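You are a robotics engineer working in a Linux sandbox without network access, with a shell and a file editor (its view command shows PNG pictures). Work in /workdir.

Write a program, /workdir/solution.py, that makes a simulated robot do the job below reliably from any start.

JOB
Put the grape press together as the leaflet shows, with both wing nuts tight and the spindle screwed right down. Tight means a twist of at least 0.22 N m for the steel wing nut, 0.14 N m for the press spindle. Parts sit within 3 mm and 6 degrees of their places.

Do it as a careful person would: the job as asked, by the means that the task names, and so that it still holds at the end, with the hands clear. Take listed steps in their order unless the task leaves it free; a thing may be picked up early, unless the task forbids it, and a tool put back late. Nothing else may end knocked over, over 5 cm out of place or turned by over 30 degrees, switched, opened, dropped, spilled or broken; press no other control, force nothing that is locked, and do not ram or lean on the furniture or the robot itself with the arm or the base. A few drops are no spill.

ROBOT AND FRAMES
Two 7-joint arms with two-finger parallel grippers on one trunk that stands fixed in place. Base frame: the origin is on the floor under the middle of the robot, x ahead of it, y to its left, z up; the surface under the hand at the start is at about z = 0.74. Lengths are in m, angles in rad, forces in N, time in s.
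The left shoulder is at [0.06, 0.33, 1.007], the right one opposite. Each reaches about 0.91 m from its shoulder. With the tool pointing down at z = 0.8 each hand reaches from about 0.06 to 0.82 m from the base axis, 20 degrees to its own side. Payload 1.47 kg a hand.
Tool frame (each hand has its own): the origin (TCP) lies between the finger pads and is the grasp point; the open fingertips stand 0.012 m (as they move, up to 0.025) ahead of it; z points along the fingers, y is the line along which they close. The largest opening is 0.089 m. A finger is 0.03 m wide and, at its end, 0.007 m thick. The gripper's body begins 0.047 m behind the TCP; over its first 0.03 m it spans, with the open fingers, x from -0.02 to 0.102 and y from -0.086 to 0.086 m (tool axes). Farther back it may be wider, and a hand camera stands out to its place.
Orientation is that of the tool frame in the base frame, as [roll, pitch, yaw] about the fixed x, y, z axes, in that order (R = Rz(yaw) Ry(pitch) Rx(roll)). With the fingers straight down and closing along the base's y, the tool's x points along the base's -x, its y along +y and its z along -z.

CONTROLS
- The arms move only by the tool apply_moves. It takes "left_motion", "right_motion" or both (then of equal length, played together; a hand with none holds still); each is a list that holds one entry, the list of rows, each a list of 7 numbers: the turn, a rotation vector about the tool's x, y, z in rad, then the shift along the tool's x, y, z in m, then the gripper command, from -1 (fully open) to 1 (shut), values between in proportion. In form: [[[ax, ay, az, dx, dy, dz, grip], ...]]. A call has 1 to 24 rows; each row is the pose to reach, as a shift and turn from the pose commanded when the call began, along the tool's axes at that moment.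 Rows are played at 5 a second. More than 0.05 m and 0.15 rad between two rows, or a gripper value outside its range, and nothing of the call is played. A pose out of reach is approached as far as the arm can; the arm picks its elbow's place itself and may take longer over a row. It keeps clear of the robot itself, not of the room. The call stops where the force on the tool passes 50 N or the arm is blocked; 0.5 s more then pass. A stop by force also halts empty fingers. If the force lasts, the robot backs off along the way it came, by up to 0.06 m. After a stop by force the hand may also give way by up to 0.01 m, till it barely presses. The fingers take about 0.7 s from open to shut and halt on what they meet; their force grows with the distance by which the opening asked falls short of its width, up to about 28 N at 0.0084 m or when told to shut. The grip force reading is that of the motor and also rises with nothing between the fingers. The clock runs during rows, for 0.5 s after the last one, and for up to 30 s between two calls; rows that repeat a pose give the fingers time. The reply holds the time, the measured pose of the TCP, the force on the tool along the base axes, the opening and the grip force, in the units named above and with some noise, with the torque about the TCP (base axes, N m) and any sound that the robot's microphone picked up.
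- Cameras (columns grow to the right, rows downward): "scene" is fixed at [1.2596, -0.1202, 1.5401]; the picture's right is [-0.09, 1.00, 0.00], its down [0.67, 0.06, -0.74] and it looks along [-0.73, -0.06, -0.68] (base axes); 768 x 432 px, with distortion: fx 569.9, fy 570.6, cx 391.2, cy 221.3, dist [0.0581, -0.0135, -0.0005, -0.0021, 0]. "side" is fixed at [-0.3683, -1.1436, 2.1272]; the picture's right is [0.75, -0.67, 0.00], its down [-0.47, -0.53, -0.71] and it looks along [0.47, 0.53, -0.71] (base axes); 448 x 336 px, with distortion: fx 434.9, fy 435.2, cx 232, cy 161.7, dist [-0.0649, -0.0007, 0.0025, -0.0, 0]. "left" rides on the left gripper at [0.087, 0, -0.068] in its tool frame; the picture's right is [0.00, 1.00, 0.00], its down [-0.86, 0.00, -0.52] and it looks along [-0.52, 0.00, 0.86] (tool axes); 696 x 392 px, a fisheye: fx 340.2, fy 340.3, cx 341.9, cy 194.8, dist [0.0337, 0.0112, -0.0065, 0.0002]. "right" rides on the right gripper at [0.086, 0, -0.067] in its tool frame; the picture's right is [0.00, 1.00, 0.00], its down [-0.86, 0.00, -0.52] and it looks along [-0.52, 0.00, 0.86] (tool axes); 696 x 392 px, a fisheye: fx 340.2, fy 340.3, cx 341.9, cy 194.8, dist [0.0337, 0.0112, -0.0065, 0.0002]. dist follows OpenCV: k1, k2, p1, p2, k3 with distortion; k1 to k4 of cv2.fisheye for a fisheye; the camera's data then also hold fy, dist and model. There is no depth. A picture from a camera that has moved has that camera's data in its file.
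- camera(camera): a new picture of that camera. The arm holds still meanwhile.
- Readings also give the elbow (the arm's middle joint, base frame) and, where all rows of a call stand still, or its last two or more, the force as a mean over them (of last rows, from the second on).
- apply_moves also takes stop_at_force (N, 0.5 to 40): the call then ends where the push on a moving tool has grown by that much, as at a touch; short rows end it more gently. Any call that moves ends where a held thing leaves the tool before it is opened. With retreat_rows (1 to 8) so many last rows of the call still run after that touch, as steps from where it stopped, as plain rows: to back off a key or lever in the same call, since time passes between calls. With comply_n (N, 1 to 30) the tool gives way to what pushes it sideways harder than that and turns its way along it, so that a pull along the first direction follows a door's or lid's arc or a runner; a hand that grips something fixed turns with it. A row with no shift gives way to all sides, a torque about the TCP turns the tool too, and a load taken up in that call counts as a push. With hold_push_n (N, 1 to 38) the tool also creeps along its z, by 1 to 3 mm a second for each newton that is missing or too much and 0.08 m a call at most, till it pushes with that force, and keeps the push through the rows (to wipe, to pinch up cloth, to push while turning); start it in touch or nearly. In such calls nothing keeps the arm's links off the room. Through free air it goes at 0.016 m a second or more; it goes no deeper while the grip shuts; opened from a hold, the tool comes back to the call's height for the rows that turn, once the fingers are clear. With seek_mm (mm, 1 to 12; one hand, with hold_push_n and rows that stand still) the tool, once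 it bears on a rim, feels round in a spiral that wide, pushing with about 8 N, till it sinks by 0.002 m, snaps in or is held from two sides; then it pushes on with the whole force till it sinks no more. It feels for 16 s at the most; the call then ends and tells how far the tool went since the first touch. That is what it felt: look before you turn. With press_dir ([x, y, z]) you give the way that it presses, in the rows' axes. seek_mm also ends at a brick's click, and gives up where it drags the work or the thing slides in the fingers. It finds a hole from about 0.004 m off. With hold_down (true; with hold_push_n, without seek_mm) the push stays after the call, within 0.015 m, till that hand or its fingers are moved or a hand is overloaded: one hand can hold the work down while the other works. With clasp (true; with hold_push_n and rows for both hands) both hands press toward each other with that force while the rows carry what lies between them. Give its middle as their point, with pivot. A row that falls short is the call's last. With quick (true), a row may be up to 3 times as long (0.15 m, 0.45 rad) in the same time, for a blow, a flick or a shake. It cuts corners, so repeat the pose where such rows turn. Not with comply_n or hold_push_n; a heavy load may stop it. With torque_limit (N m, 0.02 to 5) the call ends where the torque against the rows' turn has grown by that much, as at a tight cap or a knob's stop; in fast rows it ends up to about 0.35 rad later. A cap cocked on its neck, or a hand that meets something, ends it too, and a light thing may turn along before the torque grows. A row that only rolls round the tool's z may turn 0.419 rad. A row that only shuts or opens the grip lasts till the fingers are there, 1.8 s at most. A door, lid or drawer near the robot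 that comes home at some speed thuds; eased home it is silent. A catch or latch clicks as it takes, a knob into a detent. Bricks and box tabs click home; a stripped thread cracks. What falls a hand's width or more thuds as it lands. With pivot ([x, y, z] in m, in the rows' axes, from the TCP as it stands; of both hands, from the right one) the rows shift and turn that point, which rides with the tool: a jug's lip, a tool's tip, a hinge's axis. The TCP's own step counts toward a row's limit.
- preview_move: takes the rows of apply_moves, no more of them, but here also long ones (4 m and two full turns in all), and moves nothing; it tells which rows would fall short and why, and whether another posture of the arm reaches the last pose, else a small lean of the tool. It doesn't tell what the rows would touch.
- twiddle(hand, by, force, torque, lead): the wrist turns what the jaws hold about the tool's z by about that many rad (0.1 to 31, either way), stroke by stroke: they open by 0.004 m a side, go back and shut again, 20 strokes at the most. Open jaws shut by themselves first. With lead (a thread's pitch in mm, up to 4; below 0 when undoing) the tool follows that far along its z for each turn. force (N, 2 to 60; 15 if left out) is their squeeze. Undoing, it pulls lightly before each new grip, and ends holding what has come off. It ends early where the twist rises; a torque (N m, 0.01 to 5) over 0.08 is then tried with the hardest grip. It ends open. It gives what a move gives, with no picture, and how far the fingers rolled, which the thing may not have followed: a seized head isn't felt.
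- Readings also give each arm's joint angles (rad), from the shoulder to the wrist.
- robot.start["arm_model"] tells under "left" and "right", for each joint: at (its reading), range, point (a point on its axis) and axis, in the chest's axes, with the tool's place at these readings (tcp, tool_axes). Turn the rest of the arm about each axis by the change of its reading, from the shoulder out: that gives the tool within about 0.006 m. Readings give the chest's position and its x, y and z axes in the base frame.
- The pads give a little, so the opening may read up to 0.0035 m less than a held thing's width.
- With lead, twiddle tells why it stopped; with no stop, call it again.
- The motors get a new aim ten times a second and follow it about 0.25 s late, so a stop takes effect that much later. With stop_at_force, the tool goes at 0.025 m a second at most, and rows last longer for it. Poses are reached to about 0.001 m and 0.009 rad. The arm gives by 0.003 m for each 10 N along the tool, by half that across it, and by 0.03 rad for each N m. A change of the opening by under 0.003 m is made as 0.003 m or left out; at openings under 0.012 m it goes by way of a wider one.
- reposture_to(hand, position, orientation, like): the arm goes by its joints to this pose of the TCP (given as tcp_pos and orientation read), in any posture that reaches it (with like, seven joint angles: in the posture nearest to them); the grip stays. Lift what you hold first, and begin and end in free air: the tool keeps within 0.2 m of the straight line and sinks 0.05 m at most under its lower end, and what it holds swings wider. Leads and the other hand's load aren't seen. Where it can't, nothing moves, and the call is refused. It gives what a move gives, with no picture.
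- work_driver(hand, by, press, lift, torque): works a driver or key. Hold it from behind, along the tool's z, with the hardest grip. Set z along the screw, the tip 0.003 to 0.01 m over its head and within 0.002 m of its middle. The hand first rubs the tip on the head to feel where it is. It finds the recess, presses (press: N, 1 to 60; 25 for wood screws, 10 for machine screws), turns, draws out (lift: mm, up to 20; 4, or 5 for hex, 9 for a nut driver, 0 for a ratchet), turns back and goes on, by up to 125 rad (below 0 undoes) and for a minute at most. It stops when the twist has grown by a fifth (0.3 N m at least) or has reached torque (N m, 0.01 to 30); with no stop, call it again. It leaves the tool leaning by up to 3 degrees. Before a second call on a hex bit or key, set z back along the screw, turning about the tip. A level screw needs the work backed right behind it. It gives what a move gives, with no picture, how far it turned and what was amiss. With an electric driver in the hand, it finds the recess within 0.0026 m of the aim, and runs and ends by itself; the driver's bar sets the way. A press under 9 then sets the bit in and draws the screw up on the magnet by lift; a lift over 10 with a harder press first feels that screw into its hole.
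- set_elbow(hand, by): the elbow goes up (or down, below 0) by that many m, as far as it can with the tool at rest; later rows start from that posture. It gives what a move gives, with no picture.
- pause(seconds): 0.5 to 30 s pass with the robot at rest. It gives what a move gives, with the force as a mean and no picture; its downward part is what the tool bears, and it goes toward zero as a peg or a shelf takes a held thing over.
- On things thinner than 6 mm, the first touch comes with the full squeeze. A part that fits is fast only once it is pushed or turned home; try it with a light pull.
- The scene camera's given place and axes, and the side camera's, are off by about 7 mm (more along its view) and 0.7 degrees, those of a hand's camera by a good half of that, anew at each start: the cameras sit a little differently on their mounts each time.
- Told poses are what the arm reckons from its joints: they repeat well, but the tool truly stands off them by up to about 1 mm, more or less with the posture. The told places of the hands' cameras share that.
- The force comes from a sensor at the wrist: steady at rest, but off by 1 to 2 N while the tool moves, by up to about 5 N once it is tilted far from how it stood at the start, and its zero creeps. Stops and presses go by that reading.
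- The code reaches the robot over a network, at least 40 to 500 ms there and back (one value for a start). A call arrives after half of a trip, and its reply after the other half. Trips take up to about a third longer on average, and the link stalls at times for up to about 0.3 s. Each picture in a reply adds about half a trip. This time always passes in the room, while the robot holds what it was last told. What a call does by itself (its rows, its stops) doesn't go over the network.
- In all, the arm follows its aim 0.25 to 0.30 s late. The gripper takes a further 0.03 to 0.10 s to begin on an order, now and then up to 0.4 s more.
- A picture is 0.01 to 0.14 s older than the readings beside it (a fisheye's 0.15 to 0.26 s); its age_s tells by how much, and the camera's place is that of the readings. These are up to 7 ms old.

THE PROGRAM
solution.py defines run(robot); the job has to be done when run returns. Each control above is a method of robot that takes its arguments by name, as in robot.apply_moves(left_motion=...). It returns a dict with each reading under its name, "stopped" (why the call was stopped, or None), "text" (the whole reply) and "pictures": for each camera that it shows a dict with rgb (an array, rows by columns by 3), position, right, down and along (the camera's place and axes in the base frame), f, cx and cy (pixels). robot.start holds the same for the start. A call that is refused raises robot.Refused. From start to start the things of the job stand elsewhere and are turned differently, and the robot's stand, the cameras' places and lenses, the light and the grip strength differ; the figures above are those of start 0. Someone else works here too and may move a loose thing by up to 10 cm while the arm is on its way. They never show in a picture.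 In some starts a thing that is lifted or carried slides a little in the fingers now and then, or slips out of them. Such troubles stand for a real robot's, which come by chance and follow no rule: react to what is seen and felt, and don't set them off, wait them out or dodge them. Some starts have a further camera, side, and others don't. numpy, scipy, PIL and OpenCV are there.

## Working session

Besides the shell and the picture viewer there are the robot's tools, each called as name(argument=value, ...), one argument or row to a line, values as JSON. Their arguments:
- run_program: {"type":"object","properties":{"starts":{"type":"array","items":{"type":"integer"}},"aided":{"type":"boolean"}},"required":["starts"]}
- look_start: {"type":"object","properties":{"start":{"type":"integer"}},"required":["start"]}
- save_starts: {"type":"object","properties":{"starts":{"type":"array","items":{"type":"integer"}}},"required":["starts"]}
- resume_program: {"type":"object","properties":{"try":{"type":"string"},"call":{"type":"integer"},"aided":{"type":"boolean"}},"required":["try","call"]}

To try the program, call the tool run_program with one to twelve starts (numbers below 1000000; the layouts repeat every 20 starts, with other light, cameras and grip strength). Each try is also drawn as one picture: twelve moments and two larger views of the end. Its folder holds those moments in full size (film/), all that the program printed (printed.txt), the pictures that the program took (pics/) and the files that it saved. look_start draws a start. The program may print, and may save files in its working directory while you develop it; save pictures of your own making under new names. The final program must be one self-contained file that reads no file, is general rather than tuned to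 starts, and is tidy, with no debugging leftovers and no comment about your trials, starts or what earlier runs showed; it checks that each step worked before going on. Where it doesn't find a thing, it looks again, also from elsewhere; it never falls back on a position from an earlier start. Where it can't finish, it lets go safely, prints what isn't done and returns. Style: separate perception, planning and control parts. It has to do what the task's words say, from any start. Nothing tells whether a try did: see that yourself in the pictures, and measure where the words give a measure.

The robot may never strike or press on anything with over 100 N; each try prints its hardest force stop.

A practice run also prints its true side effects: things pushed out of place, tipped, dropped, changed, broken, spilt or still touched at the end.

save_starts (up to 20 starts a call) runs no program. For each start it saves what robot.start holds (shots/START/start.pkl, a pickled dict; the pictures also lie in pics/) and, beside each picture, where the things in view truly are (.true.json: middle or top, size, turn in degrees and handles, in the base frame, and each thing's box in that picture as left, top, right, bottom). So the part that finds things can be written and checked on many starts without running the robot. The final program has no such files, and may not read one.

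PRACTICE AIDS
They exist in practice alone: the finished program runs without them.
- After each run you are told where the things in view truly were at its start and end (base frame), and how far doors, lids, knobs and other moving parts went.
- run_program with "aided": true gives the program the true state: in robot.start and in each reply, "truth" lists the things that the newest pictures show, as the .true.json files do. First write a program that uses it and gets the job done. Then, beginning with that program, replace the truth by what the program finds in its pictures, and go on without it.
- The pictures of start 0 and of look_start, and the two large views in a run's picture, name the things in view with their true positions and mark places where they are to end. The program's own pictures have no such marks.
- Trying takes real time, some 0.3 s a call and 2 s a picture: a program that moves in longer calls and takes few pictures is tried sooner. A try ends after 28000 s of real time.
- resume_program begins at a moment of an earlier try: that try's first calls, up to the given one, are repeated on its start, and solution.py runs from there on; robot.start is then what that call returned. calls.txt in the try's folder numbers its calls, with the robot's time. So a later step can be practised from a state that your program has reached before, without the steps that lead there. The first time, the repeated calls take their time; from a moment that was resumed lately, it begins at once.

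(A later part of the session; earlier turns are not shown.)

```bash
cd /workdir; cat src/p2_models.py
```

```text
# ======================================================================================================================
# Models: the hand, and the things of the job (in metres; each thing stands on z = 0 of its own frame)
# ======================================================================================================================

TABLE = 0.74
GREY, WARM, RED = range(3)
FULL_OPENING = 0.0888
GAP = 0.0045                # between a pad and a thing, while the hand comes and goes

POST_Y = 0.106
POST_TIP = 0.1725
POST_SHOULDER = 0.11
POCKET_RADIUS = 0.058
POCKET_MOUTH = 0.0487
BASE_FLOOR = 0.03
STAVE_HEIGHT = 0.085
HOOP_SKIRT = 0.013
COLLAR_HEIGHT = 0.03
YOKE_HEIGHT = 0.016
HUB_HEIGHT = 0.022


def fingertip(opening):
    """How far the fingertips stand ahead of the TCP: the fingers swing on links."""
    return -0.03 + math.sqrt(0.055 ** 2 - (opening / 2 - 0.0089) ** 2)


def hand_boxes(opening, tip):
    """The hand as boxes in the tool's frame, each as its lowest and its highest corner."""
    half = opening / 2
    finger = np.array([((-0.015, half, tip - 0.04), (0.015, half + 0.007, tip)),
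                       ((-0.012, half, tip - 0.04), (0.012, half + 0.013, tip - 0.01)),
                       ((-0.018, half, -0.06), (0.018, half + 0.021, tip - 0.035)),
                       ((-0.012, half, -0.08), (0.012, half + 0.047, tip - 0.062))])
    body = np.array([((-0.02, -0.052, -0.07), (0.02, 0.052, -0.047)),
                     ((-0.039, -0.052, -0.16), (0.039, 0.052, -0.07)),
                     ((-0.054, -0.018, -0.125), (0, 0.018, -0.083)),
                     ((0.03, -0.016, -0.135), (0.09, 0.016, -0.09)),
                     ((0.074, -0.016, -0.105), (0.112, 0.016, -0.06)),
                     ((-0.046, -0.046, -0.29), (0.046, 0.046, -0.16))])
    return np.concatenate([finger, np.sort(finger * (1, -1, 1), 1), body])


def finger_screens(opening):
    """What the fingers hide from the hand's own camera, with a margin."""
    boxes = hand_boxes(opening, fingertip(opening))[:9] + np.array([[-0.001], [0.001]])
    return [box(*corners.T) for corners in boxes]


class Grip:
    """A way to hold a thing: the tool's pose in the thing's frame.

    The pads close along closing on the point, which lies bite behind the fingertips and aside from their middle.
    The fingers point along toward, swung by lean about the closing line, away from the camera's side.
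    cant is how the thing is to be tipped when this grip stands it on the table, to keep the pads off the top.
    """

    def __init__(self, point, closing, toward, width, bite, lean=0.0, aside=0.0, cost=0.0, cant=None):
        axes = np.c_[np.cross(closing, toward), closing, toward] @ turned(-Y * lean)
        self.tool = pose(point, axes) @ shift(-aside, 0, bite - fingertip(width))
        self.width, self.cost, self.opening = width, cost, width + 2 * GAP
        self.cant = np.eye(4) if cant is None else cant


class Kind:
    """A sort of thing: its solids and hue, the turns that leave it alike, its grips, and the ways it rests on a table."""

    def __init__(self, name, solids, hue, symmetry=1, grips=(), rests=(np.eye(4),), step=0.004):
        self.name, self.solids, self.hue, self.step = name, solids, hue, step
        self.grips, self.rests = list(grips), list(rests)
        self.turns = [turn(Z, 2 * math.pi * index / symmetry) for index in range(symmetry)]
        points = np.concatenate([solid.skin(step) for solid in solids])
        self.skin = points[np.unique(np.round(points / (0.7 * step)), axis=0, return_index=True)[1]]
        self.bounds = np.array([points.min(0), points.max(0)])
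        self.middle = self.bounds.mean(0)
        self.radius = float(np.linalg.norm(points - self.middle, axis=1).max())
        self.sketches = {}

    def sketch(self, eye):
        """Some points on the edges that show from about this eye, and their directions."""
        key = tuple(np.round(5 * unit(eye - self.middle)))
        if key not in self.sketches:
            points, along, _ = visible_edges(self.solids, self.middle + 0.3 * unit(np.array(key)), self.step * 0.75)
            self.sketches[key] = few(points, 40 + int(400 * self.radius)), few(along, 40 + int(400 * self.radius))
        return self.sketches[key]


def lying(height):
    return shift(z=height) @ turn(X, math.pi / 2)


def twelve_sides(apothem):
    angles = np.arange(12) * math.pi / 6
    return np.c_[np.cos(angles), np.sin(angles)] * apothem / math.cos(math.pi / 12)


def base_solids():
    """The base's x points away from the spout."""
    solids = [Prism(twelve_sides(outer), BASE_FLOOR, POCKET_MOUTH, bore=inner / outer, lines="th")
              for inner, outer in ((0.0485, 0.0515), (0.0645, 0.0675))]
    wedge = [(0.0545, -0.001), (0.0645, -0.0037), (0.0645, 0.0037), (0.0545, 0.001)]
    solids += [Prism(wedge, BASE_FLOOR, POCKET_MOUTH, turn(Z, index * math.pi / 6), lines="t") for index in range(12)]
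    solids += [Cylinder(0.094, BASE_FLOOR, 0.0425, bore=0.0896, lines="thf"), Cylinder(0.094, 0.014, BASE_FLOOR, lines="b"),
               box((-0.118, -0.09), 0.011, (0.02, 0.036), lines="t")]
    for side in (1, -1):
        solids += [box(0.014, (side * 0.09, side * 0.12), (0.014, 0.031), lines="t"),
                   Cylinder(0.0078, 0.031, POST_SHOULDER, shift(y=side * POST_Y), lines="ts"),
                   Cylinder(0.0036, POST_SHOULDER, POST_TIP, shift(y=side * POST_Y), lines="ts")]
    return solids


def yoke_solids():
    solids = [Cylinder(0.0175, 0, HUB_HEIGHT, bore=0.0065)]
    for side in (1, -1):
        solids += [box((side * 0.013, side * 0.098), 0.011, (0, YOKE_HEIGHT), lines="tb"),
                   Cylinder(0.014, 0, YOKE_HEIGHT, shift(side * POST_Y), bore=0.005)]
    return solids


def nut_solids():
    wing = np.array([(6.3, 1.3), (12.1, 3.1), (22, 8.7), (24.8, 15.3), (24, 22.1), (18, 24.6), (11.2, 20.7), (6.7, 11.9)]) / 1000
    return [Cylinder(0.0077, 0, 0.0123, bore=0.0038)] + [
        Prism(wing, -0.003, 0.003, turn(Z, angle) @ turn(X, math.pi / 2), lines="tb") for angle in (0, math.pi)]


def from_above(point, closing, width, bite, leans, cost=0.0):
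    return [Grip(point, closing, -Z, width, bite, lean, cost=cost + 2 * abs(lean)) for lean in leans]


def from_side(point, width, bite, leans, rolls=(0.0,), cost=0.0):
    """Grips from above on a lying thing."""
    return [Grip(point, turned(Z * roll) @ X * side, turned(Z * roll) @ -Y, width, bite, lean, cost=cost + 2 * abs(lean) + abs(roll))
            for lean in leans for roll in rolls for side in (1, -1)]


def for_raising(point, width, bite, aside, leans, cant=None):
    """Slanted grips on a lying thing, by a corner of the pads, with which it can be turned upright."""
    return [Grip(point, side * X, -Y, width, bite, -side * lean, side * aside, 1 - 0.5 * side, cant)
            for lean in leans for side in (1, -1)]


LEANS = (0.0, -0.2, 0.2, -0.4, 0.4, -0.6)

BASE = Kind("base", base_solids(), RED)
RACK = Kind("rack", [box(0.076, 0.051, (0, 0.012))] + [
    box(0.068, (side * 0.019, side * 0.041), (0.012, 0.035), lines="t") for side in (1, -1)], WARM, 2, step=0.006)
STAND = Kind("stand", [box(0.03, 0.03, (0, 0.01)), Cylinder(0.016, 0.01, 0.075, bore=0.008, lines="tsh")], WARM, 4)
STAVE = Kind("stave", [box(0.012, 0.005, (0, STAVE_HEIGHT))], WARM, 2,
             from_above((0, 0, 0.079), Y, 0.01, 0.007, LEANS) + from_above((0, 0, 0.079), X, 0.024, 0.007, LEANS, 2.0))
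PLATE = Kind("plate", [Cylinder(0.047, 0, 0.012), Cylinder(0.0215, 0.012, 0.016, lines="t"),
                       Cylinder(0.0115, 0.016, 0.066, lines="ts")], WARM, 24, from_above((0, 0, 0.054), Y, 0.023, 0.012, LEANS))
HOOP = Kind("hoop", [Cylinder(0.0705, HOOP_SKIRT, 0.016, bore=0.0558, lines="thf"),
                     Cylinder(0.0705, 0, HOOP_SKIRT, bore=0.067, lines="bs")], GREY, 24,
            from_above((0, 0.0625, 0.01), Y, 0.016, 0.0075, (0.0,)))
COLLAR = Kind("collar", [Cylinder(0.011, 0, COLLAR_HEIGHT, bore=0.005)], WARM, 24, from_above((0, 0, 0.02), Y, 0.022, 0.008, LEANS))
YOKE = Kind("yoke", yoke_solids(), RED, 2, from_above((0, 0, 0.011), Y, 0.035, 0.008, (0.0,)))
NUT = Kind("wing nut", nut_solids(), GREY, 2,
           [Grip((0, 0, 0.007), Y, -Z, 0.017, 0.0035)]
           + for_raising((0, 0, 0.016), 0.049, 0.0045, -0.0105, (0.8,), shift(y=-0.0077) @ turn(X, 0.3) @ shift(y=0.0077))
           + from_side((0, 0, 0.016), 0.049, 0.006, (0.0,)), [np.eye(4), lying(0.0077)], 0.003)
SPINDLE = Kind("spindle", [Cylinder(0.0048, 0, 0.0583, lines="bs"), Cylinder(0.0101, 0.0583, 0.084, lines="bs"),
                           box(0.026, 0.006, (0.084, 0.096))], GREY, 2,
               for_raising((0, 0, 0.064), 0.0202, 0.008, -0.0102, (0.96,))
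               + from_side((0, 0, 0.066), 0.0202, 0.005, (0.0, -0.25, 0.25), (0.0, -0.35, 0.35))
               + from_side((0, 0, 0.04), 0.0096, 0.004, (0.0,), (0.0, -0.35, 0.35), 2.0)
               + from_side((0, 0, 0.09), 0.052, 0.004, (0.0,), cost=1.0), [lying(0.0101)])
HANDLE_GRIP = Grip((0, 0, 0.09), Y, -Z, 0.012, 0.005)
LEAFLET = Kind("leaflet", [Prism([(0, 0), (0.28, 0), (0.165, 0.265)], -0.21, 0.21, turn(X, math.pi / 2))], GREY, step=0.012)
```

```bash
cd /workdir; cat src/p3a_views.py src/p3b_search.py src/p3c_scene.py
```

```text
# ======================================================================================================================
# Perception: pictures, and the fitting of models to their edges
# ======================================================================================================================

class Mount:
    """How a hand camera truly sits, against its told place: a shift and a turn in the camera's axes."""

    def __init__(self):
        self.error = np.zeros(6)
        self.doubt = np.array([0.005, 0.005, 0.008, 0.008, 0.008, 0.008])


def told_place(picture):
    left, _, right = np.linalg.svd(np.array([picture["right"], picture["down"], picture["along"]], float).T)
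    return pose(picture["position"], left @ right)


class View:
    """A hand camera's picture, with the tool's pose and the solids of the hand that stand in its way."""

    def __init__(self, picture, mount, tool, screens):
        self.mount, self.tool, self.screens = mount, tool, screens
        self.rgb = np.asarray(picture["rgb"], np.uint8)
        self.told = told_place(picture)
        self.focal = np.array([picture["f"], picture["fy"]], float)
        self.middle = np.array([picture["cx"], picture["cy"]], float)
        self.lens = np.r_[1.0, picture["dist"]][::-1]
        self.size = np.array(self.rgb.shape[1::-1])
        self.tone = cv2.GaussianBlur(np.log(self.rgb.astype(np.float32) + 12), (0, 0), 0.6)

    @property
    def frame(self):
        return self.told @ pose(self.mount.error[:3], turned(self.mount.error[3:]))

    @property
    def eye(self):
        return self.frame[:3, 3]

    def project(self, points):
        local = carry(inverse(self.frame), points)
        radius = np.hypot(local[..., 0], local[..., 1]) + 1e-12
        angle = np.minimum(np.arctan2(radius, local[..., 2]), 1.4)
        return local[..., :2] * (angle * np.polyval(self.lens, angle ** 2) / radius)[..., None] * self.focal + self.middle

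    def rays(self, pixels):
        flat = (np.asarray(pixels, float) - self.middle) / self.focal
        radius = angle = np.linalg.norm(flat, axis=-1, keepdims=True) + 1e-12
        for _ in range(8):
            angle = radius / np.polyval(self.lens, angle ** 2)
        return np.concatenate([flat * np.sin(angle) / radius, np.cos(angle)], -1) @ self.frame[:3, :3].T

    def inside(self, pixels, margin=4):
        return (np.all((pixels > margin) & (pixels < self.size - 1 - margin), -1)
                & (np.linalg.norm(pixels - self.middle, axis=-1) < 375))

    @staticmethod
    def read(image, pixels):
        pixels = np.asarray(pixels, np.float32)
        return cv2.remap(image, pixels[..., 0], pixels[..., 1], cv2.INTER_LINEAR, borderMode=cv2.BORDER_REPLICATE)

    def find_edges(self, pixels, normals, reach):
        """Along each normal, the offset in pixels of the likeliest edge within reach, and its contrast."""
        steps = np.arange(-reach - 1.5, reach + 1.6, 0.5)
        tangents = normals[:, ::-1] * (1, -1)
        line = pixels[:, None] + steps[None, :, None] * normals[:, None]
        profile = sum(self.read(self.tone, line + side * tangents[:, None]) for side in (-1.2, 0, 1.2)) / 3
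        change = profile[:, 4:] - profile[:, :-4]
        bright = change.mean(-1)
        contrast = np.sqrt(bright ** 2 + 3 * np.sum((change - bright[..., None]) ** 2, -1))
        steps, before, here, after = steps[3:-3], contrast[:, :-2], contrast[:, 1:-1], contrast[:, 2:]
        merit = np.where((here > before) & (here >= after), here / (here + 0.15), 0) * np.exp(-(steps / reach) ** 2)
        best = np.arange(len(pixels)), merit.argmax(1)
        fraction = (before[best] - after[best]) / np.minimum(before[best] - 2 * here[best] + after[best], -1e-6) / 2
        return steps[best[1]] + 0.5 * np.clip(fraction, -0.5, 0.5), np.where(merit[best] > 0, here[best], 0)


class Body:
    """A model and its pose. doubt tells how far it may shift along, and turn about, its own axes.

    The pose of a body that is in_hand is given in the tool's frame.
    """

    def __init__(self, solids, frame, doubt, in_hand=False, screens=(), step=0.002):
        self.solids, self.frame, self.in_hand, self.screens, self.step = solids, frame, in_hand, screens, step
        self.doubt = np.maximum(np.array(doubt, float), 1e-7)
        self.support, self.count = 0.0, 0

    def outline(self, view):
        """The edge points, in the body's frame, that the view should show, and their directions."""
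        frame = self.seen_frame(view)
        screens = placed(list(self.screens) + view.screens, inverse(frame))
        points, along, _ = visible_edges(self.solids, carry(inverse(frame), view.eye), self.step, screens)
        keep = view.inside(view.project(carry(frame, points)))
        return points[keep], along[keep]

    def seen_frame(self, view):
        return view.tool @ self.frame if self.in_hand else self.frame


def edge_terms(body, view, outline, reach):
    """For a body's outline in a view: the misses in pixels, their weights, and their slopes by body and by mount."""
    frame, camera = body.seen_frame(view), view.frame
    points = carry(frame, outline[0])
    pixels = view.project(points)
    slopes = np.stack([view.project(points + 1e-5 * axis) - pixels for axis in (X, Y, Z)], -1) / 1e-5
    normals = unit(np.einsum("nij,nj->ni", slopes, outline[1] @ frame[:3, :3].T))[:, ::-1] * (1, -1)
    misses, contrast = view.find_edges(pixels, normals, reach)
    weights = np.clip((contrast - 0.02) / 0.1, 0, 1) * np.maximum(1 - (misses / (reach + 0.5)) ** 2, 0) ** 2
    pull = np.einsum("ni,nij->nj", normals, slopes)
    by_body, by_mount = (np.c_[pull @ f[:3, :3], np.cross(points - f[:3, 3], pull) @ f[:3, :3]] for f in (frame, camera))
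    return misses, weights, by_body, -by_mount


def fit(sightings, reaches=(4, 3, 2, 1.5, 1), mount=None):
    """Moves the bodies, and the mount if one is given, till the models' edges lie on those in the pictures.

    sightings is a list of (body, view). Afterwards each body's support is the share of its outline that was found.
    """
    bodies = list(dict.fromkeys(body for body, _ in sightings))
    stiffness = np.concatenate([body.doubt for body in bodies] + [mount.doubt if mount else np.ones(6)]) ** -2.0
    moved = np.r_[np.zeros(6 * len(bodies)), mount.error if mount else np.zeros(6)]
    outlines = []
    for stage, reach in enumerate(reaches):
        if stage % 2 == 0:
            outlines = [(body, view, body.outline(view)) for body, view in sightings]
            outlines = [entry for entry in outlines if len(entry[2][0])]
        for _ in range(3):
            matrix, vector = np.diag(stiffness), -stiffness * moved
            for body in bodies:
                body.support, body.count = 0.0, 0
            for body, view, outline in outlines:
                misses, weights, by_body, by_mount = edge_terms(body, view, outline, reach)
                body.support += float(np.sum(weights > 0.15))
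                body.count += len(weights)
                slopes = np.c_[by_body, by_mount * (mount is view.mount)]
                where = np.r_[6 * bodies.index(body) + np.arange(6), len(moved) - 6 + np.arange(6)]
                matrix[np.ix_(where, where)] += slopes.T @ (slopes * weights[:, None])
                vector[where] += slopes.T @ (weights * misses)
            step = np.linalg.solve(matrix, vector)
            moved += step
            for body, change in zip(bodies, step.reshape(-1, 6)):
                body.frame = body.frame @ pose(change[:3], turned(change[3:]))
            if mount:
                mount.error = moved[-6:].copy()
    for body in bodies:
        body.support /= max(body.count, 1)


# ======================================================================================================================
# Perception: searching the pictures for a thing
# ======================================================================================================================

BINS = 8                    # edges are sorted by their direction
UNKNOWN = 0.3               # what a point counts for that a picture cannot tell about


def disc(radius):
    return cv2.getStructuringElement(cv2.MORPH_ELLIPSE, (2 * radius + 1,) * 2)


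def direction_bins(view, points, along):
    pixels = view.project(np.stack([points, points + 1e-4 * along]))
    way = pixels[1] - pixels[0]
    return pixels[0], np.round(np.arctan2(way[:, 1], way[:, 0]) * BINS / math.pi).astype(int) % BINS


def thin_edges(tone):
    """For each pixel, the strength of the edge that runs through it, and that edge's direction."""
    bright = tone.mean(-1, keepdims=True)
    layers = np.concatenate([bright, 1.7 * (tone - bright)], -1)
    dx, dy = (cv2.Sobel(layers, cv2.CV_32F, *order, scale=0.25) for order in ((1, 0), (0, 1)))
    xx, yy, xy = (np.sum(a * b, -1) for a, b in ((dx, dx), (dy, dy), (dx, dy)))
    contrast, across = np.sqrt((xx + yy + np.hypot(xx - yy, 2 * xy)) / 2), np.arctan2(2 * xy, xx - yy) / 2
    grid = np.moveaxis(np.indices(contrast.shape)[::-1], 0, -1)
    step = np.stack([np.cos(across), np.sin(across)], -1)
    ridge = (contrast >= View.read(contrast, grid + step)) & (contrast >= View.read(contrast, grid - step))
    noise = 2 * np.percentile(contrast, 30)
    return ridge * np.clip((contrast - noise) / (contrast + 0.06), 0, 1), across + math.pi / 2


class Clues:
    """What a view shows beyond the known things: edges by direction, hues, and how far it sees freely."""

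    def __init__(self, view, things):
        self.view, self.spreads = view, {}
        self.depth = np.full(view.size[::-1], 9.0, np.float32)
        self.cover(np.concatenate([solid.skin(0.003) for solid in view.screens]), 0.003)
        for thing in things:
            self.cover(carry(thing.frame, thing.kind.skin), thing.kind.step)
        self.depth[~view.inside(np.moveaxis(np.indices(self.depth.shape)[::-1], 0, -1))] = 0
        explained = np.zeros((BINS, *self.depth.shape), np.uint8)
        for thing in things:
            if view.inside(view.project(carry(thing.frame, few(thing.kind.skin, 20)))).any():
                points, along, _ = visible_edges(placed(thing.kind.solids, thing.frame), view.eye, 0.002)
                pixels, bins = direction_bins(view, points, along)
                seen = self.sees(points, pixels, 0.012)
                explained[(bins[seen], *pixels[seen].round().astype(int).T[::-1])] = 1
        strength, direction = thin_edges(view.tone)
        self.edges = []
        for index in range(BINS):
            known = cv2.dilate(explained[[index - 1, index, (index + 1) % BINS]].max(0), disc(2))
            edges = strength * np.maximum(np.cos(2 * (direction - index * math.pi / BINS)), 0)
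            self.edges.append(np.where(known, np.minimum(edges, UNKNOWN), edges).astype(np.float32))
        red, green, blue = np.moveaxis(cv2.GaussianBlur(view.tone, (0, 0), 1), -1, 0)
        ruddy = np.clip((red - 1.5 * green + 0.5 * blue - 0.2) / 0.2, 0, 1)
        tinted = np.clip((red - blue - 0.3) / 0.25, 0, 1)
        self.hues = [1 - tinted, tinted * (1 - ruddy), tinted * ruddy]

    def cover(self, points, step):
        """Enters a surface, given by points so far apart, into the depth map."""
        pixels, depth = self.view.project(points), np.linalg.norm(points - self.view.eye, axis=1)
        inside = self.view.inside(pixels, 0)
        if inside.any():
            layer = np.full_like(self.depth, 9.0)
            np.minimum.at(layer, tuple(pixels[inside].round().astype(int).T[::-1]), depth[inside])
            radius = math.ceil(0.6 * step * self.view.focal[0] / np.median(depth[inside]))
            self.depth = np.minimum(self.depth, cv2.erode(layer, np.ones((2 * radius + 1,) * 2, np.uint8)))

    def indices(self, pixels):
        pixels = np.clip(pixels.round().astype(np.int32), 0, self.view.size - 1)
        return pixels[..., 1] * self.view.size[0] + pixels[..., 0]

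    def sees(self, points, pixels, slack=0.006):
        return np.linalg.norm(points - self.view.eye, axis=-1) < self.depth.ravel()[self.indices(pixels)] + slack

    def layers(self, radius):
        """For each pixel, the edges spread by so many pixels, and then the hues."""
        if radius not in self.spreads:
            edges = [cv2.blur(cv2.dilate(layer, disc(radius)), (radius // 2 * 2 + 1,) * 2) for layer in self.edges]
            self.spreads[radius] = (100 * np.stack(edges + self.hues, -1)).astype(np.uint8).reshape(-1, BINS + 3)
        return self.spreads[radius]

    def sample(self, points, radius):
        pixels = self.view.project(points)
        values = self.layers(radius)[self.indices(pixels)]
        values[~self.sees(points, pixels)] = 100 * UNKNOWN
        return values

    def worth(self, points):
        """How well the view shows these points."""
        return float(np.mean(self.sees(points, self.view.project(points)) / np.linalg.norm(points - self.view.eye, axis=1) ** 2))


def best_clues(clues, points, count):
    ranked = sorted(((entry.worth(points), index) for index, entry in enumerate(clues)), reverse=True)[:count]
    return [clues[index] for worth, index in ranked if worth > 0.25 * ranked[0][0]]


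def resting(kind, rotation):
    """The pose, so turned, in which the thing's middle is over the origin and its lowest point on the table."""
    middle = rotation @ kind.middle
    return pose((-middle[0], -middle[1], TABLE - (kind.skin @ rotation[2]).min()), rotation)


def match(kind, clues, centre, half, cell, rotations, rises=(0.0, 0.0)):
    """For each rotation, the best pose within half of centre and between the rises over the table, with its score."""
    frames = [shift(*centre[:2], rises[0]) @ resting(kind, rotation) for rotation in rotations]
    core = few(kind.skin, 30)
    core = core + 0.002 * unit(kind.middle - core)
    span = np.concatenate([carry(frame, kind.skin[::3]) for frame in frames])
    steps = np.array([round(half / cell)] * 2 + [0])
    window = 2 * steps + 1 + (0, 0, round((rises[1] - rises[0]) / cell))
    low = span.min(0) - 3 * cell
    shape = np.ceil((span.max(0) - low) / cell).astype(int) + 3 + window
    grid = (low + cell * (np.moveaxis(np.indices(shape[::-1])[::-1], 0, -1) - steps)).astype(np.float32)
    volumes = []
    for entry in clues:
        radius = max(1, round(0.75 * cell * entry.view.focal[0] / np.linalg.norm(span.mean(0) - entry.view.eye)))
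        volume = np.ascontiguousarray(np.moveaxis(entry.sample(grid, radius), -1, 0))
        volumes.append(np.lib.stride_tricks.sliding_window_view(volume, tuple(window[::-1]), (1, 2, 3)))

    def mean(volume, channels, points):
        cells = np.round((points - low) / cell).astype(int)
        return volume[(channels, *cells.T[::-1])].sum(0, np.uint16) / np.float32(100 * len(points) * len(clues))

    found = []
    for frame in frames:
        score, back = 0, inverse(frame)
        for entry, volume in zip(clues, volumes):
            points, along = kind.sketch(carry(back, entry.view.eye))
            points = carry(frame, points)
            score = score + 0.7 * mean(volume, direction_bins(entry.view, points, along @ frame[:3, :3].T)[1], points)
            score = score + 0.3 * mean(volume, BINS + kind.hue, carry(frame, core))
        best = np.unravel_index(score.argmax(), score.shape)
        found.append((float(score[best]), pose(cell * (best[::-1] - steps)) @ frame))
    return found


# ======================================================================================================================
# Perception: what is where
# ======================================================================================================================

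class Thing:
    """A thing of some kind, and its pose."""

    def __init__(self, kind, frame):
        self.kind, self.frame = kind, frame
        self.fitted = False

    @property
    def middle(self):
        return carry(self.frame, self.kind.middle)


class Scene:
    """The things on the table, as far as they are known."""

    def __init__(self):
        self.things = []
        self.ground = np.zeros((0, 2), np.float32)

    def of(self, kind):
        return [thing for thing in self.things if thing.kind is kind]

    def loose(self, kind):
        return [thing for thing in self.of(kind) if not thing.fitted]

    @property
    def base(self):
        return self.of(BASE)[0]

    def note_ground(self):
        """The table reaches at least as far as the things that stand on it."""
        points = np.concatenate([carry(thing.frame, thing.kind.skin[::20]) for thing in self.things])
        self.ground = cv2.convexHull(points[points[:, 2] < TABLE + 0.02, :2].astype(np.float32))

    def screens(self, middle, radius, eyes, without=()):
        """The solids of the things that may hide a ball from one of the eyes."""
        solids = []
        for thing in self.things:
            for eye in eyes if thing not in without else ():
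                share = np.clip((thing.middle - eye) @ (middle - eye) / np.sum((middle - eye) ** 2), 0, 1)
                if np.linalg.norm(thing.middle - eye - share * (middle - eye)) < thing.kind.radius + radius:
                    solids += placed(thing.kind.solids, thing.frame)
                    break
        return solids

    def body(self, thing, views, doubt, without=()):
        """A body for fitting the thing. doubt is given along and about level and upright axes: x lies along the thing's x."""
        level = pose(thing.middle, turned(Z * yaw_of(thing.frame)))
        screens = self.screens(thing.middle, thing.kind.radius, [view.eye for view in views], (thing, *without))
        body = Body(placed(thing.kind.solids, inverse(level) @ thing.frame), level, doubt, screens=screens)
        body.offset = inverse(level) @ thing.frame
        return body

    def refine(self, thing, views, doubt, reaches=(4, 3, 2, 1.5, 1), without=()):
        """The thing's pose as the views show it, and the share of its outline that they bear out."""
        body = self.body(thing, views, doubt, without)
        fit([(body, view) for view in views], reaches)
        return body.frame @ body.offset, body.support
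```

```bash
cd /workdir; cat src/p4a_kinematics.py src/p4b_planner.py
```

```text
# ======================================================================================================================
# Planning: what the arms reach
# ======================================================================================================================

def facing(position, heading, lean=0.0):
    """A tool pose with the fingers down and the camera looking along heading; lean swings the fingers that way."""
    return pose(position, turned(Z * heading) @ turned(-Y * lean) @ np.diag([-1.0, 1.0, -1.0]))


def heading_of(tool):
    return math.atan2(-tool[0, 1], tool[1, 1])


class Kinematics:
    """An arm's joints, from the model that the robot gives."""

    def __init__(self, model, chest):
        self.at = np.array(model["at"], float)
        self.range = np.array(model["range"], float)
        self.points = carry(chest, model["point"])
        self.axes = unit(np.array(model["axis"], float) @ chest[:3, :3].T)
        self.tool = chest @ pose(model["tcp"], np.array(model["tool_axes"], float).T)
        self.shoulder = self.points[0]
        self.sense = float(np.sign(self.axes[0, 2]))
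        self.length = float(np.sum(np.linalg.norm(np.diff(self.points[[1, 3, 5]], axis=0), axis=1)))
        wrist = carry(inverse(self.tool), self.points[5])
        self.hand_length, self.wrist_offset = -wrist[2], math.hypot(wrist[0], wrist[1])

    def slack(self, tool):
        """How far the arm is from being stretched out at this pose."""
        shoulder = carry(inverse(tool), self.shoulder)
        return self.length - math.hypot(math.hypot(shoulder[0], shoulder[1]) - self.wrist_offset, shoulder[2] + self.hand_length)

    def forward(self, joints):
        """The tool's pose, and each joint's point and axis."""
        frame, points, axes = np.eye(4), np.zeros((7, 3)), np.zeros((7, 3))
        for index, rotation in enumerate(Rotation.from_rotvec(self.axes * (joints - self.at)[:, None]).as_matrix()):
            point = self.points[index]
            points[index], axes[index] = carry(frame, point), frame[:3, :3] @ self.axes[index]
            frame = frame @ pose(point - rotation @ point, rotation)
        return frame @ self.tool, points, axes

    def solve(self, tool):
        """Joint angles that reach the pose with the elbow up, or None."""
        out = tool[:3, 3] - 0.25 * tool[:3, 2] - self.shoulder
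        joints = np.array([self.sense * math.atan2(out[1], out[0]), 0.1, 0, 1.7, 0, 1.4, 0])
        start = self.forward(joints)[0]
        joints[6] = self.sense * wrap(heading_of(start) - heading_of(tool))
        free = [0, 1, 3, 4, 5, 6]
        for _ in range(25):
            frame, points, axes = self.forward(joints)
            miss = np.r_[tool[:3, 3] - frame[:3, 3], 0.3 * rotation_vector(tool[:3, :3] @ frame[:3, :3].T)]
            if np.linalg.norm(miss) < 3e-4:
                joints[6] = wrap(joints[6])
                return joints
            slopes = np.c_[np.cross(axes, frame[:3, 3] - points), 0.3 * axes][free].T
            step = slopes.T @ np.linalg.solve(slopes @ slopes.T + 1e-4 * np.eye(6), miss)
            joints[free] += step * min(1.0, 0.6 / np.abs(step).max())
        return None

    def drawn_in(self, tool, bend=0.0):
        """The pose, drawn toward the shoulder as far as the arm needs."""
        way = turned(Z * bend) @ unit((self.shoulder - tool[:3, 3]) * (1, 1, 0))
        for _ in range(12):
            lack = 0.008 - self.slack(tool)
            if lack < 0.001:
                break
            tool = pose(way * lack) @ tool
        return tool

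    def bearing(self, point):
        return math.atan2(point[1] - self.shoulder[1], point[0] - self.shoulder[0])

    def swing(self, start, goal):
        """Poses from start to goal, in half rows, turning whichever way round the wrist allows."""
        states = []
        for frame in (start, goal):
            tilt = unit(np.cross(-Z, frame[:3, 2])) * math.acos(np.clip(-frame[2, 2], -1, 1))
            bearing = self.bearing(frame[:3, 3] - self.hand_length * frame[:3, 2])
            heading = bearing + math.pi + wrap(heading_of(turned(-tilt) @ frame[:3, :3]) - bearing - math.pi)
            states.append(np.r_[frame[:3, 3], tilt, heading])
        change = states[1] - states[0]
        rows = max(1, math.ceil(max(np.linalg.norm(change[:3]) / 0.04, np.linalg.norm(change[3:]) / 0.135)))
        return [pose(state[:3], turned(state[3:6])) @ facing((0, 0, 0), state[6]) for state in np.linspace(*states, 2 * rows + 1)]


# ======================================================================================================================
# Planning: grips, places to put things down, and ways that keep clear
# ======================================================================================================================

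HOVER = 0.05                # how far the hand stands over a grip before it goes down
REGRIP_COST = 4.0
CORNERS = np.array(list(itertools.product((0, 1), repeat=3)))


def lowest(frame, boxes):
    """The height over the table of the lowest corner of boxes that are given in a frame."""
    return float(carry(frame, boxes[:, CORNERS, np.arange(3)])[..., 2].min()) - TABLE


def arched(heights):
    """The lowest profile over the heights that has no dip."""
    heights = np.array(heights)
    for start, end in itertools.combinations(range(len(heights)), 2):
        heights[start:end] = np.maximum(heights[start:end], heights[start] + (heights[end] - heights[start]) * np.arange(end - start) / (end - start))
    return heights


class Obstacles:
    """The surfaces of things, as points."""

    def __init__(self, things):
        points = np.concatenate([carry(thing.frame, thing.kind.skin) for thing in things] + [np.zeros((1, 3))])
        self.points = points[np.argsort(points[:, 2])]

    def above(self, height):
        return self.points[np.searchsorted(self.points[:, 2], height):]

    def room(self, frame, boxes, enough):
        """The least distance, up to enough, from boxes that are given in a frame."""
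        points = carry(inverse(frame), self.above(TABLE + lowest(frame, boxes) - enough))
        points = points[np.all((points > boxes[:, 0].min(0) - enough) & (points < boxes[:, 1].max(0) + enough), 1)]
        for low, high in boxes:
            outside = np.maximum(low - points, points - high)
            outside = outside[outside.max(1) < enough]
            if len(outside):
                enough = min(enough, float(np.min(np.linalg.norm(np.maximum(outside, 0), axis=1) + np.minimum(outside.max(1), 0))))
        return enough

    def lift(self, frame, boxes, margin):
        """How far boxes that are given in a frame have to be raised to pass over everything with a margin."""
        floor = lowest(frame, boxes)
        lift, points = max(margin - floor, 0.0), self.above(TABLE + floor - margin)
        corners = carry(frame, boxes[:, CORNERS, np.arange(3)]).reshape(-1, 3)[:, :2]
        points = points[np.all((points[:, :2] > corners.min(0) - 1.5 * margin) & (points[:, :2] < corners.max(0) + 1.5 * margin), 1)]
        points, up = carry(inverse(frame), points), np.where(np.abs(frame[2, :3]) < 1e-6, 1e-6, frame[2, :3])
        for low, high in boxes if len(points) else ():
            first, second = (points - low + margin) / up, (points - high - margin) / up
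            leave = np.maximum(first, second).min(1)
            lift = leave[leave > np.minimum(first, second).max(1)].max(initial=lift)
        return float(lift)

    def forearm_room(self, joint_points):
        balls = np.linspace(joint_points[5], joint_points[3], 5)
        points = self.above(balls[:, 2].min() - 0.1)
        return float(np.linalg.norm(points[:, None] - balls, axis=2).min(initial=1.0)) - 0.065


class Move:
    """An arm takes a thing by a grip and puts it at goal. turn tells which of the thing's like sides the grip is on."""

    def __init__(self, thing, arm, grip, turn, goal, final, cost):
        self.thing, self.arm, self.grip, self.turn, self.goal, self.final, self.cost = thing, arm, grip, turn, goal, final, cost


class Planner:
    """Chooses arms, grips and ways."""

    def __init__(self, arms, scene):
        self.arms, self.scene = arms, scene

    def obstacles(self, without=None):
        return Obstacles([thing for thing in self.scene.things if thing is not without])

    @staticmethod
    def posture_cost(kinematics, tool, obstacles):
        """How awkward the pose is for the arm: infinite where it is out of reach."""
        joints = kinematics.solve(tool)
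        if joints is None or abs(joints[6]) > 2.55 or abs(joints[4]) > 2.0 or joints[5] < 0.2 or joints[3] > 2.85:
            return math.inf
        if obstacles.forearm_room(kinematics.forward(joints)[1]) < 0.01:
            return math.inf
        return 0.08 * joints[6] ** 2 + 2 * max(abs(joints[6]) - 2.0, 0) + 0.3 * joints[4] ** 2 + 2 * max(0.5 - joints[5], 0)

    def cost(self, arm, tool, grip, obstacles):
        """What it costs to have the hand at a grip: infinite where it cannot come down there."""
        slack = min(arm.kinematics.slack(shift(z=rise) @ tool) for rise in (0, 0.03))
        if slack < 0.004 or tool[2, 2] > -0.5:
            return math.inf
        boxes = hand_boxes(grip.opening, fingertip(grip.width))
        if lowest(tool, boxes) < 0.0005 or lowest(tool, boxes[8:]) < 0.008:
            return math.inf
        fingers = obstacles.room(tool, boxes[[0, 1, 4, 5]], 0.008)
        if fingers < 0.0005:
            return math.inf
        hand = obstacles.room(tool, boxes[[2, 3, 6, 7, *range(8, len(boxes))]], 0.02)
        if hand < 0.002:
            return math.inf
        return (self.posture_cost(arm.kinematics, tool, obstacles) + 2 * max(1 - slack / 0.03, 0) ** 2
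                + 2 * (1 - fingers / 0.008) ** 2 + 2 * (1 - hand / 0.02) ** 2)

    def options(self, kind, frame, obstacles, holds, setting_down=False):
        """For each (arm, grip) that can be at a thing in this pose: the least cost, and the thing's turn for it."""
        found = {}
        for arm, grip in holds:
            cant = grip.cant if setting_down and frame[2, 2] > 0.9 else np.eye(4)
            cost, index = min((self.cost(arm, frame @ like @ cant @ grip.tool, grip, obstacles), index)
                              for index, like in enumerate(kind.turns))
            if cost < math.inf:
                found[arm, grip] = cost, kind.turns[index]
        return found

    def free_spots(self, kind, obstacles, count=8):
        """Places on the table with room around them, apart from one another."""
        grid = np.array([(x, y) for x in np.arange(0.25, 0.8, 0.02) for y in np.arange(-0.7, 0.6, 0.02)
                         if cv2.pointPolygonTest(self.scene.ground, (x, y), True) > 0.015])
        room = cKDTree(obstacles.points[:, :2]).query(grid)[0] - kind.radius
        far = np.min([np.linalg.norm(grid - arm.kinematics.shoulder[:2], axis=1) for arm in self.arms], 0)
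        merit = np.where(room > 0.015, np.minimum(room, 0.07) - 0.15 * np.abs(far - 0.5), -np.inf)
        spots = []
        while len(spots) < count and merit.max() > -np.inf:
            spots.append(grid[merit.argmax()])
            merit[np.linalg.norm(grid - spots[-1], axis=1) < 0.09] = -np.inf
        return spots

    def rests(self, kind, obstacles):
        """Poses in which a thing may be put down between two grips."""
        frames = []
        for (x, y), rest in itertools.product(self.free_spots(kind, obstacles), kind.rests):
            span = 2 * math.pi / (len(kind.turns) if rest[2, 2] > 0.9 else 1)
            middle = carry(rest, kind.middle)
            frames += [shift(x, y, TABLE) @ turn(Z, yaw) @ shift(-middle[0], -middle[1]) @ rest
                       for yaw in np.arange(0, span - 1e-6, math.pi / 4)]
        return frames

    def next_move(self, things, goal, final_grips, barred=()):
        """The first move on the best way for one of the things to its goal, by way of the table where it has to be."""
        kind = things[0].kind
        holds = [(arm, grip) for arm in self.arms for grip in kind.grips]
        obstacles = self.obstacles(things[0] if len(things) == 1 else None)
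        onward = {hold: (cost, goal @ like, True) for hold, (cost, like)
                  in self.options(kind, goal, obstacles, [hold for hold in holds if hold[1] in final_grips]).items()}
        takes = [(thing, self.options(kind, thing.frame, self.obstacles(thing), holds)) for thing in things]

        def best():
            moves = [Move(thing, *hold, like, *onward[hold][1:], cost + hold[1].cost + onward[hold][0])
                     for thing, options in takes for hold, (cost, like) in options.items()
                     if hold in onward and (thing, *hold) not in barred]
            return min(moves, key=lambda move: move.cost, default=None)

        if onward and (best() is None or best().cost > 2 * REGRIP_COST):
            stations, newest = self.rests(kind, obstacles), list(onward)
            for last in (False, True):
                wanted = [hold for hold in holds if not last or any(hold in options for _, options in takes)]
                newest = self.lead_back(kind, stations, obstacles, onward, newest, wanted)
        return best()

    def lead_back(self, kind, stations, obstacles, onward, holds, wanted):
        """Adds to onward the wanted holds that can put the thing down where one of the given holds can take it up."""
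        ways = []
        for frame in stations:
            costs = [cost + hold[1].cost + onward[hold][0] for hold, (cost, _) in self.options(kind, frame, obstacles, holds).items()]
            if costs:
                ways.append((REGRIP_COST + min(costs), frame))
        added = set()
        for rest, frame in sorted(ways, key=lambda way: way[0]):
            hopeful = [hold for hold in wanted if rest + 0.5 < onward.get(hold, (math.inf,))[0]]
            for hold, (cost, like) in self.options(kind, frame, obstacles, hopeful, True).items():
                if cost + rest < onward.get(hold, (math.inf,))[0]:
                    onward[hold] = cost + rest, frame @ like, False
                    added.add(hold)
        return [hold for hold in wanted if hold in added]

    @staticmethod
    def viewpoint(kinematics, target, distance, heading):
        """A pose from which the camera has the target just clear of the fingers, leaning out where the arm is short."""
        ahead = turned(Z * heading) @ X
        upright = facing(ahead * (0.087 - 0.34 * distance) + Z * (0.94 * distance - 0.068), heading)
        across = np.cross(turned(Z * kinematics.bearing(target)) @ X, Z)
        for tilt in np.arange(0, 0.61, 0.05):
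            tool = pose(target, turned(across * tilt)) @ upright
            if kinematics.slack(tool) > 0.012:
                break
        return kinematics.drawn_in(tool)

    def way(self, arm, goal, load=None, held=None):
        """Poses that take the hand, and the load that it holds at held, over whatever stands between it and goal."""
        obstacles, kinematics = self.obstacles(load), arm.kinematics
        parts = [(np.eye(4), hand_boxes(opening, fingertip(min(opening, 0.03)))) for opening in {arm.opening, max(arm.opening, arm.asked_opening)}]
        if load:
            parts.append((held, load.kind.bounds[None]))

        def room(tool):
            return min(obstacles.room(tool @ offset, boxes, 0.012) for offset, boxes in parts)

        track, best = kinematics.swing(arm.aim, goal), None
        wanted = min(room(arm.aim), room(goal)) - 0.002
        for margin, bend in itertools.product((0.022, 0.012, 0.006), (0, 0.7, -0.7)):
            poses = [kinematics.drawn_in(tool, bend) for tool in track]
            for _ in range(5):
                lifts = [max(obstacles.lift(tool @ offset, boxes, margin) for offset, boxes in parts) for tool in poses]
                if max(lifts) < 0.002:
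                    break
                heights = arched([tool[2, 3] + lift for tool, lift in zip(poses, lifts)])
                poses = [kinematics.drawn_in(shift(z=height - tool[2, 3]) @ tool, bend) for tool, height in zip(track, heights)]
            ends = between(arm.aim, poses[0], 0.01) + between(poses[-1], goal, 0.01)
            merit = min(min(map(room, ends)) - wanted, 0.004 - max(lifts), min(map(kinematics.slack, poses)))
            if best is None or merit > best[0]:
                best = merit, [arm.aim, poses[0], *poses[::2], poses[-1], goal]
            if merit >= 0:
                break
        return [tool for start, end in zip(best[1], best[1][1:]) for tool in between(start, end, 0.047, 0.145)]
```

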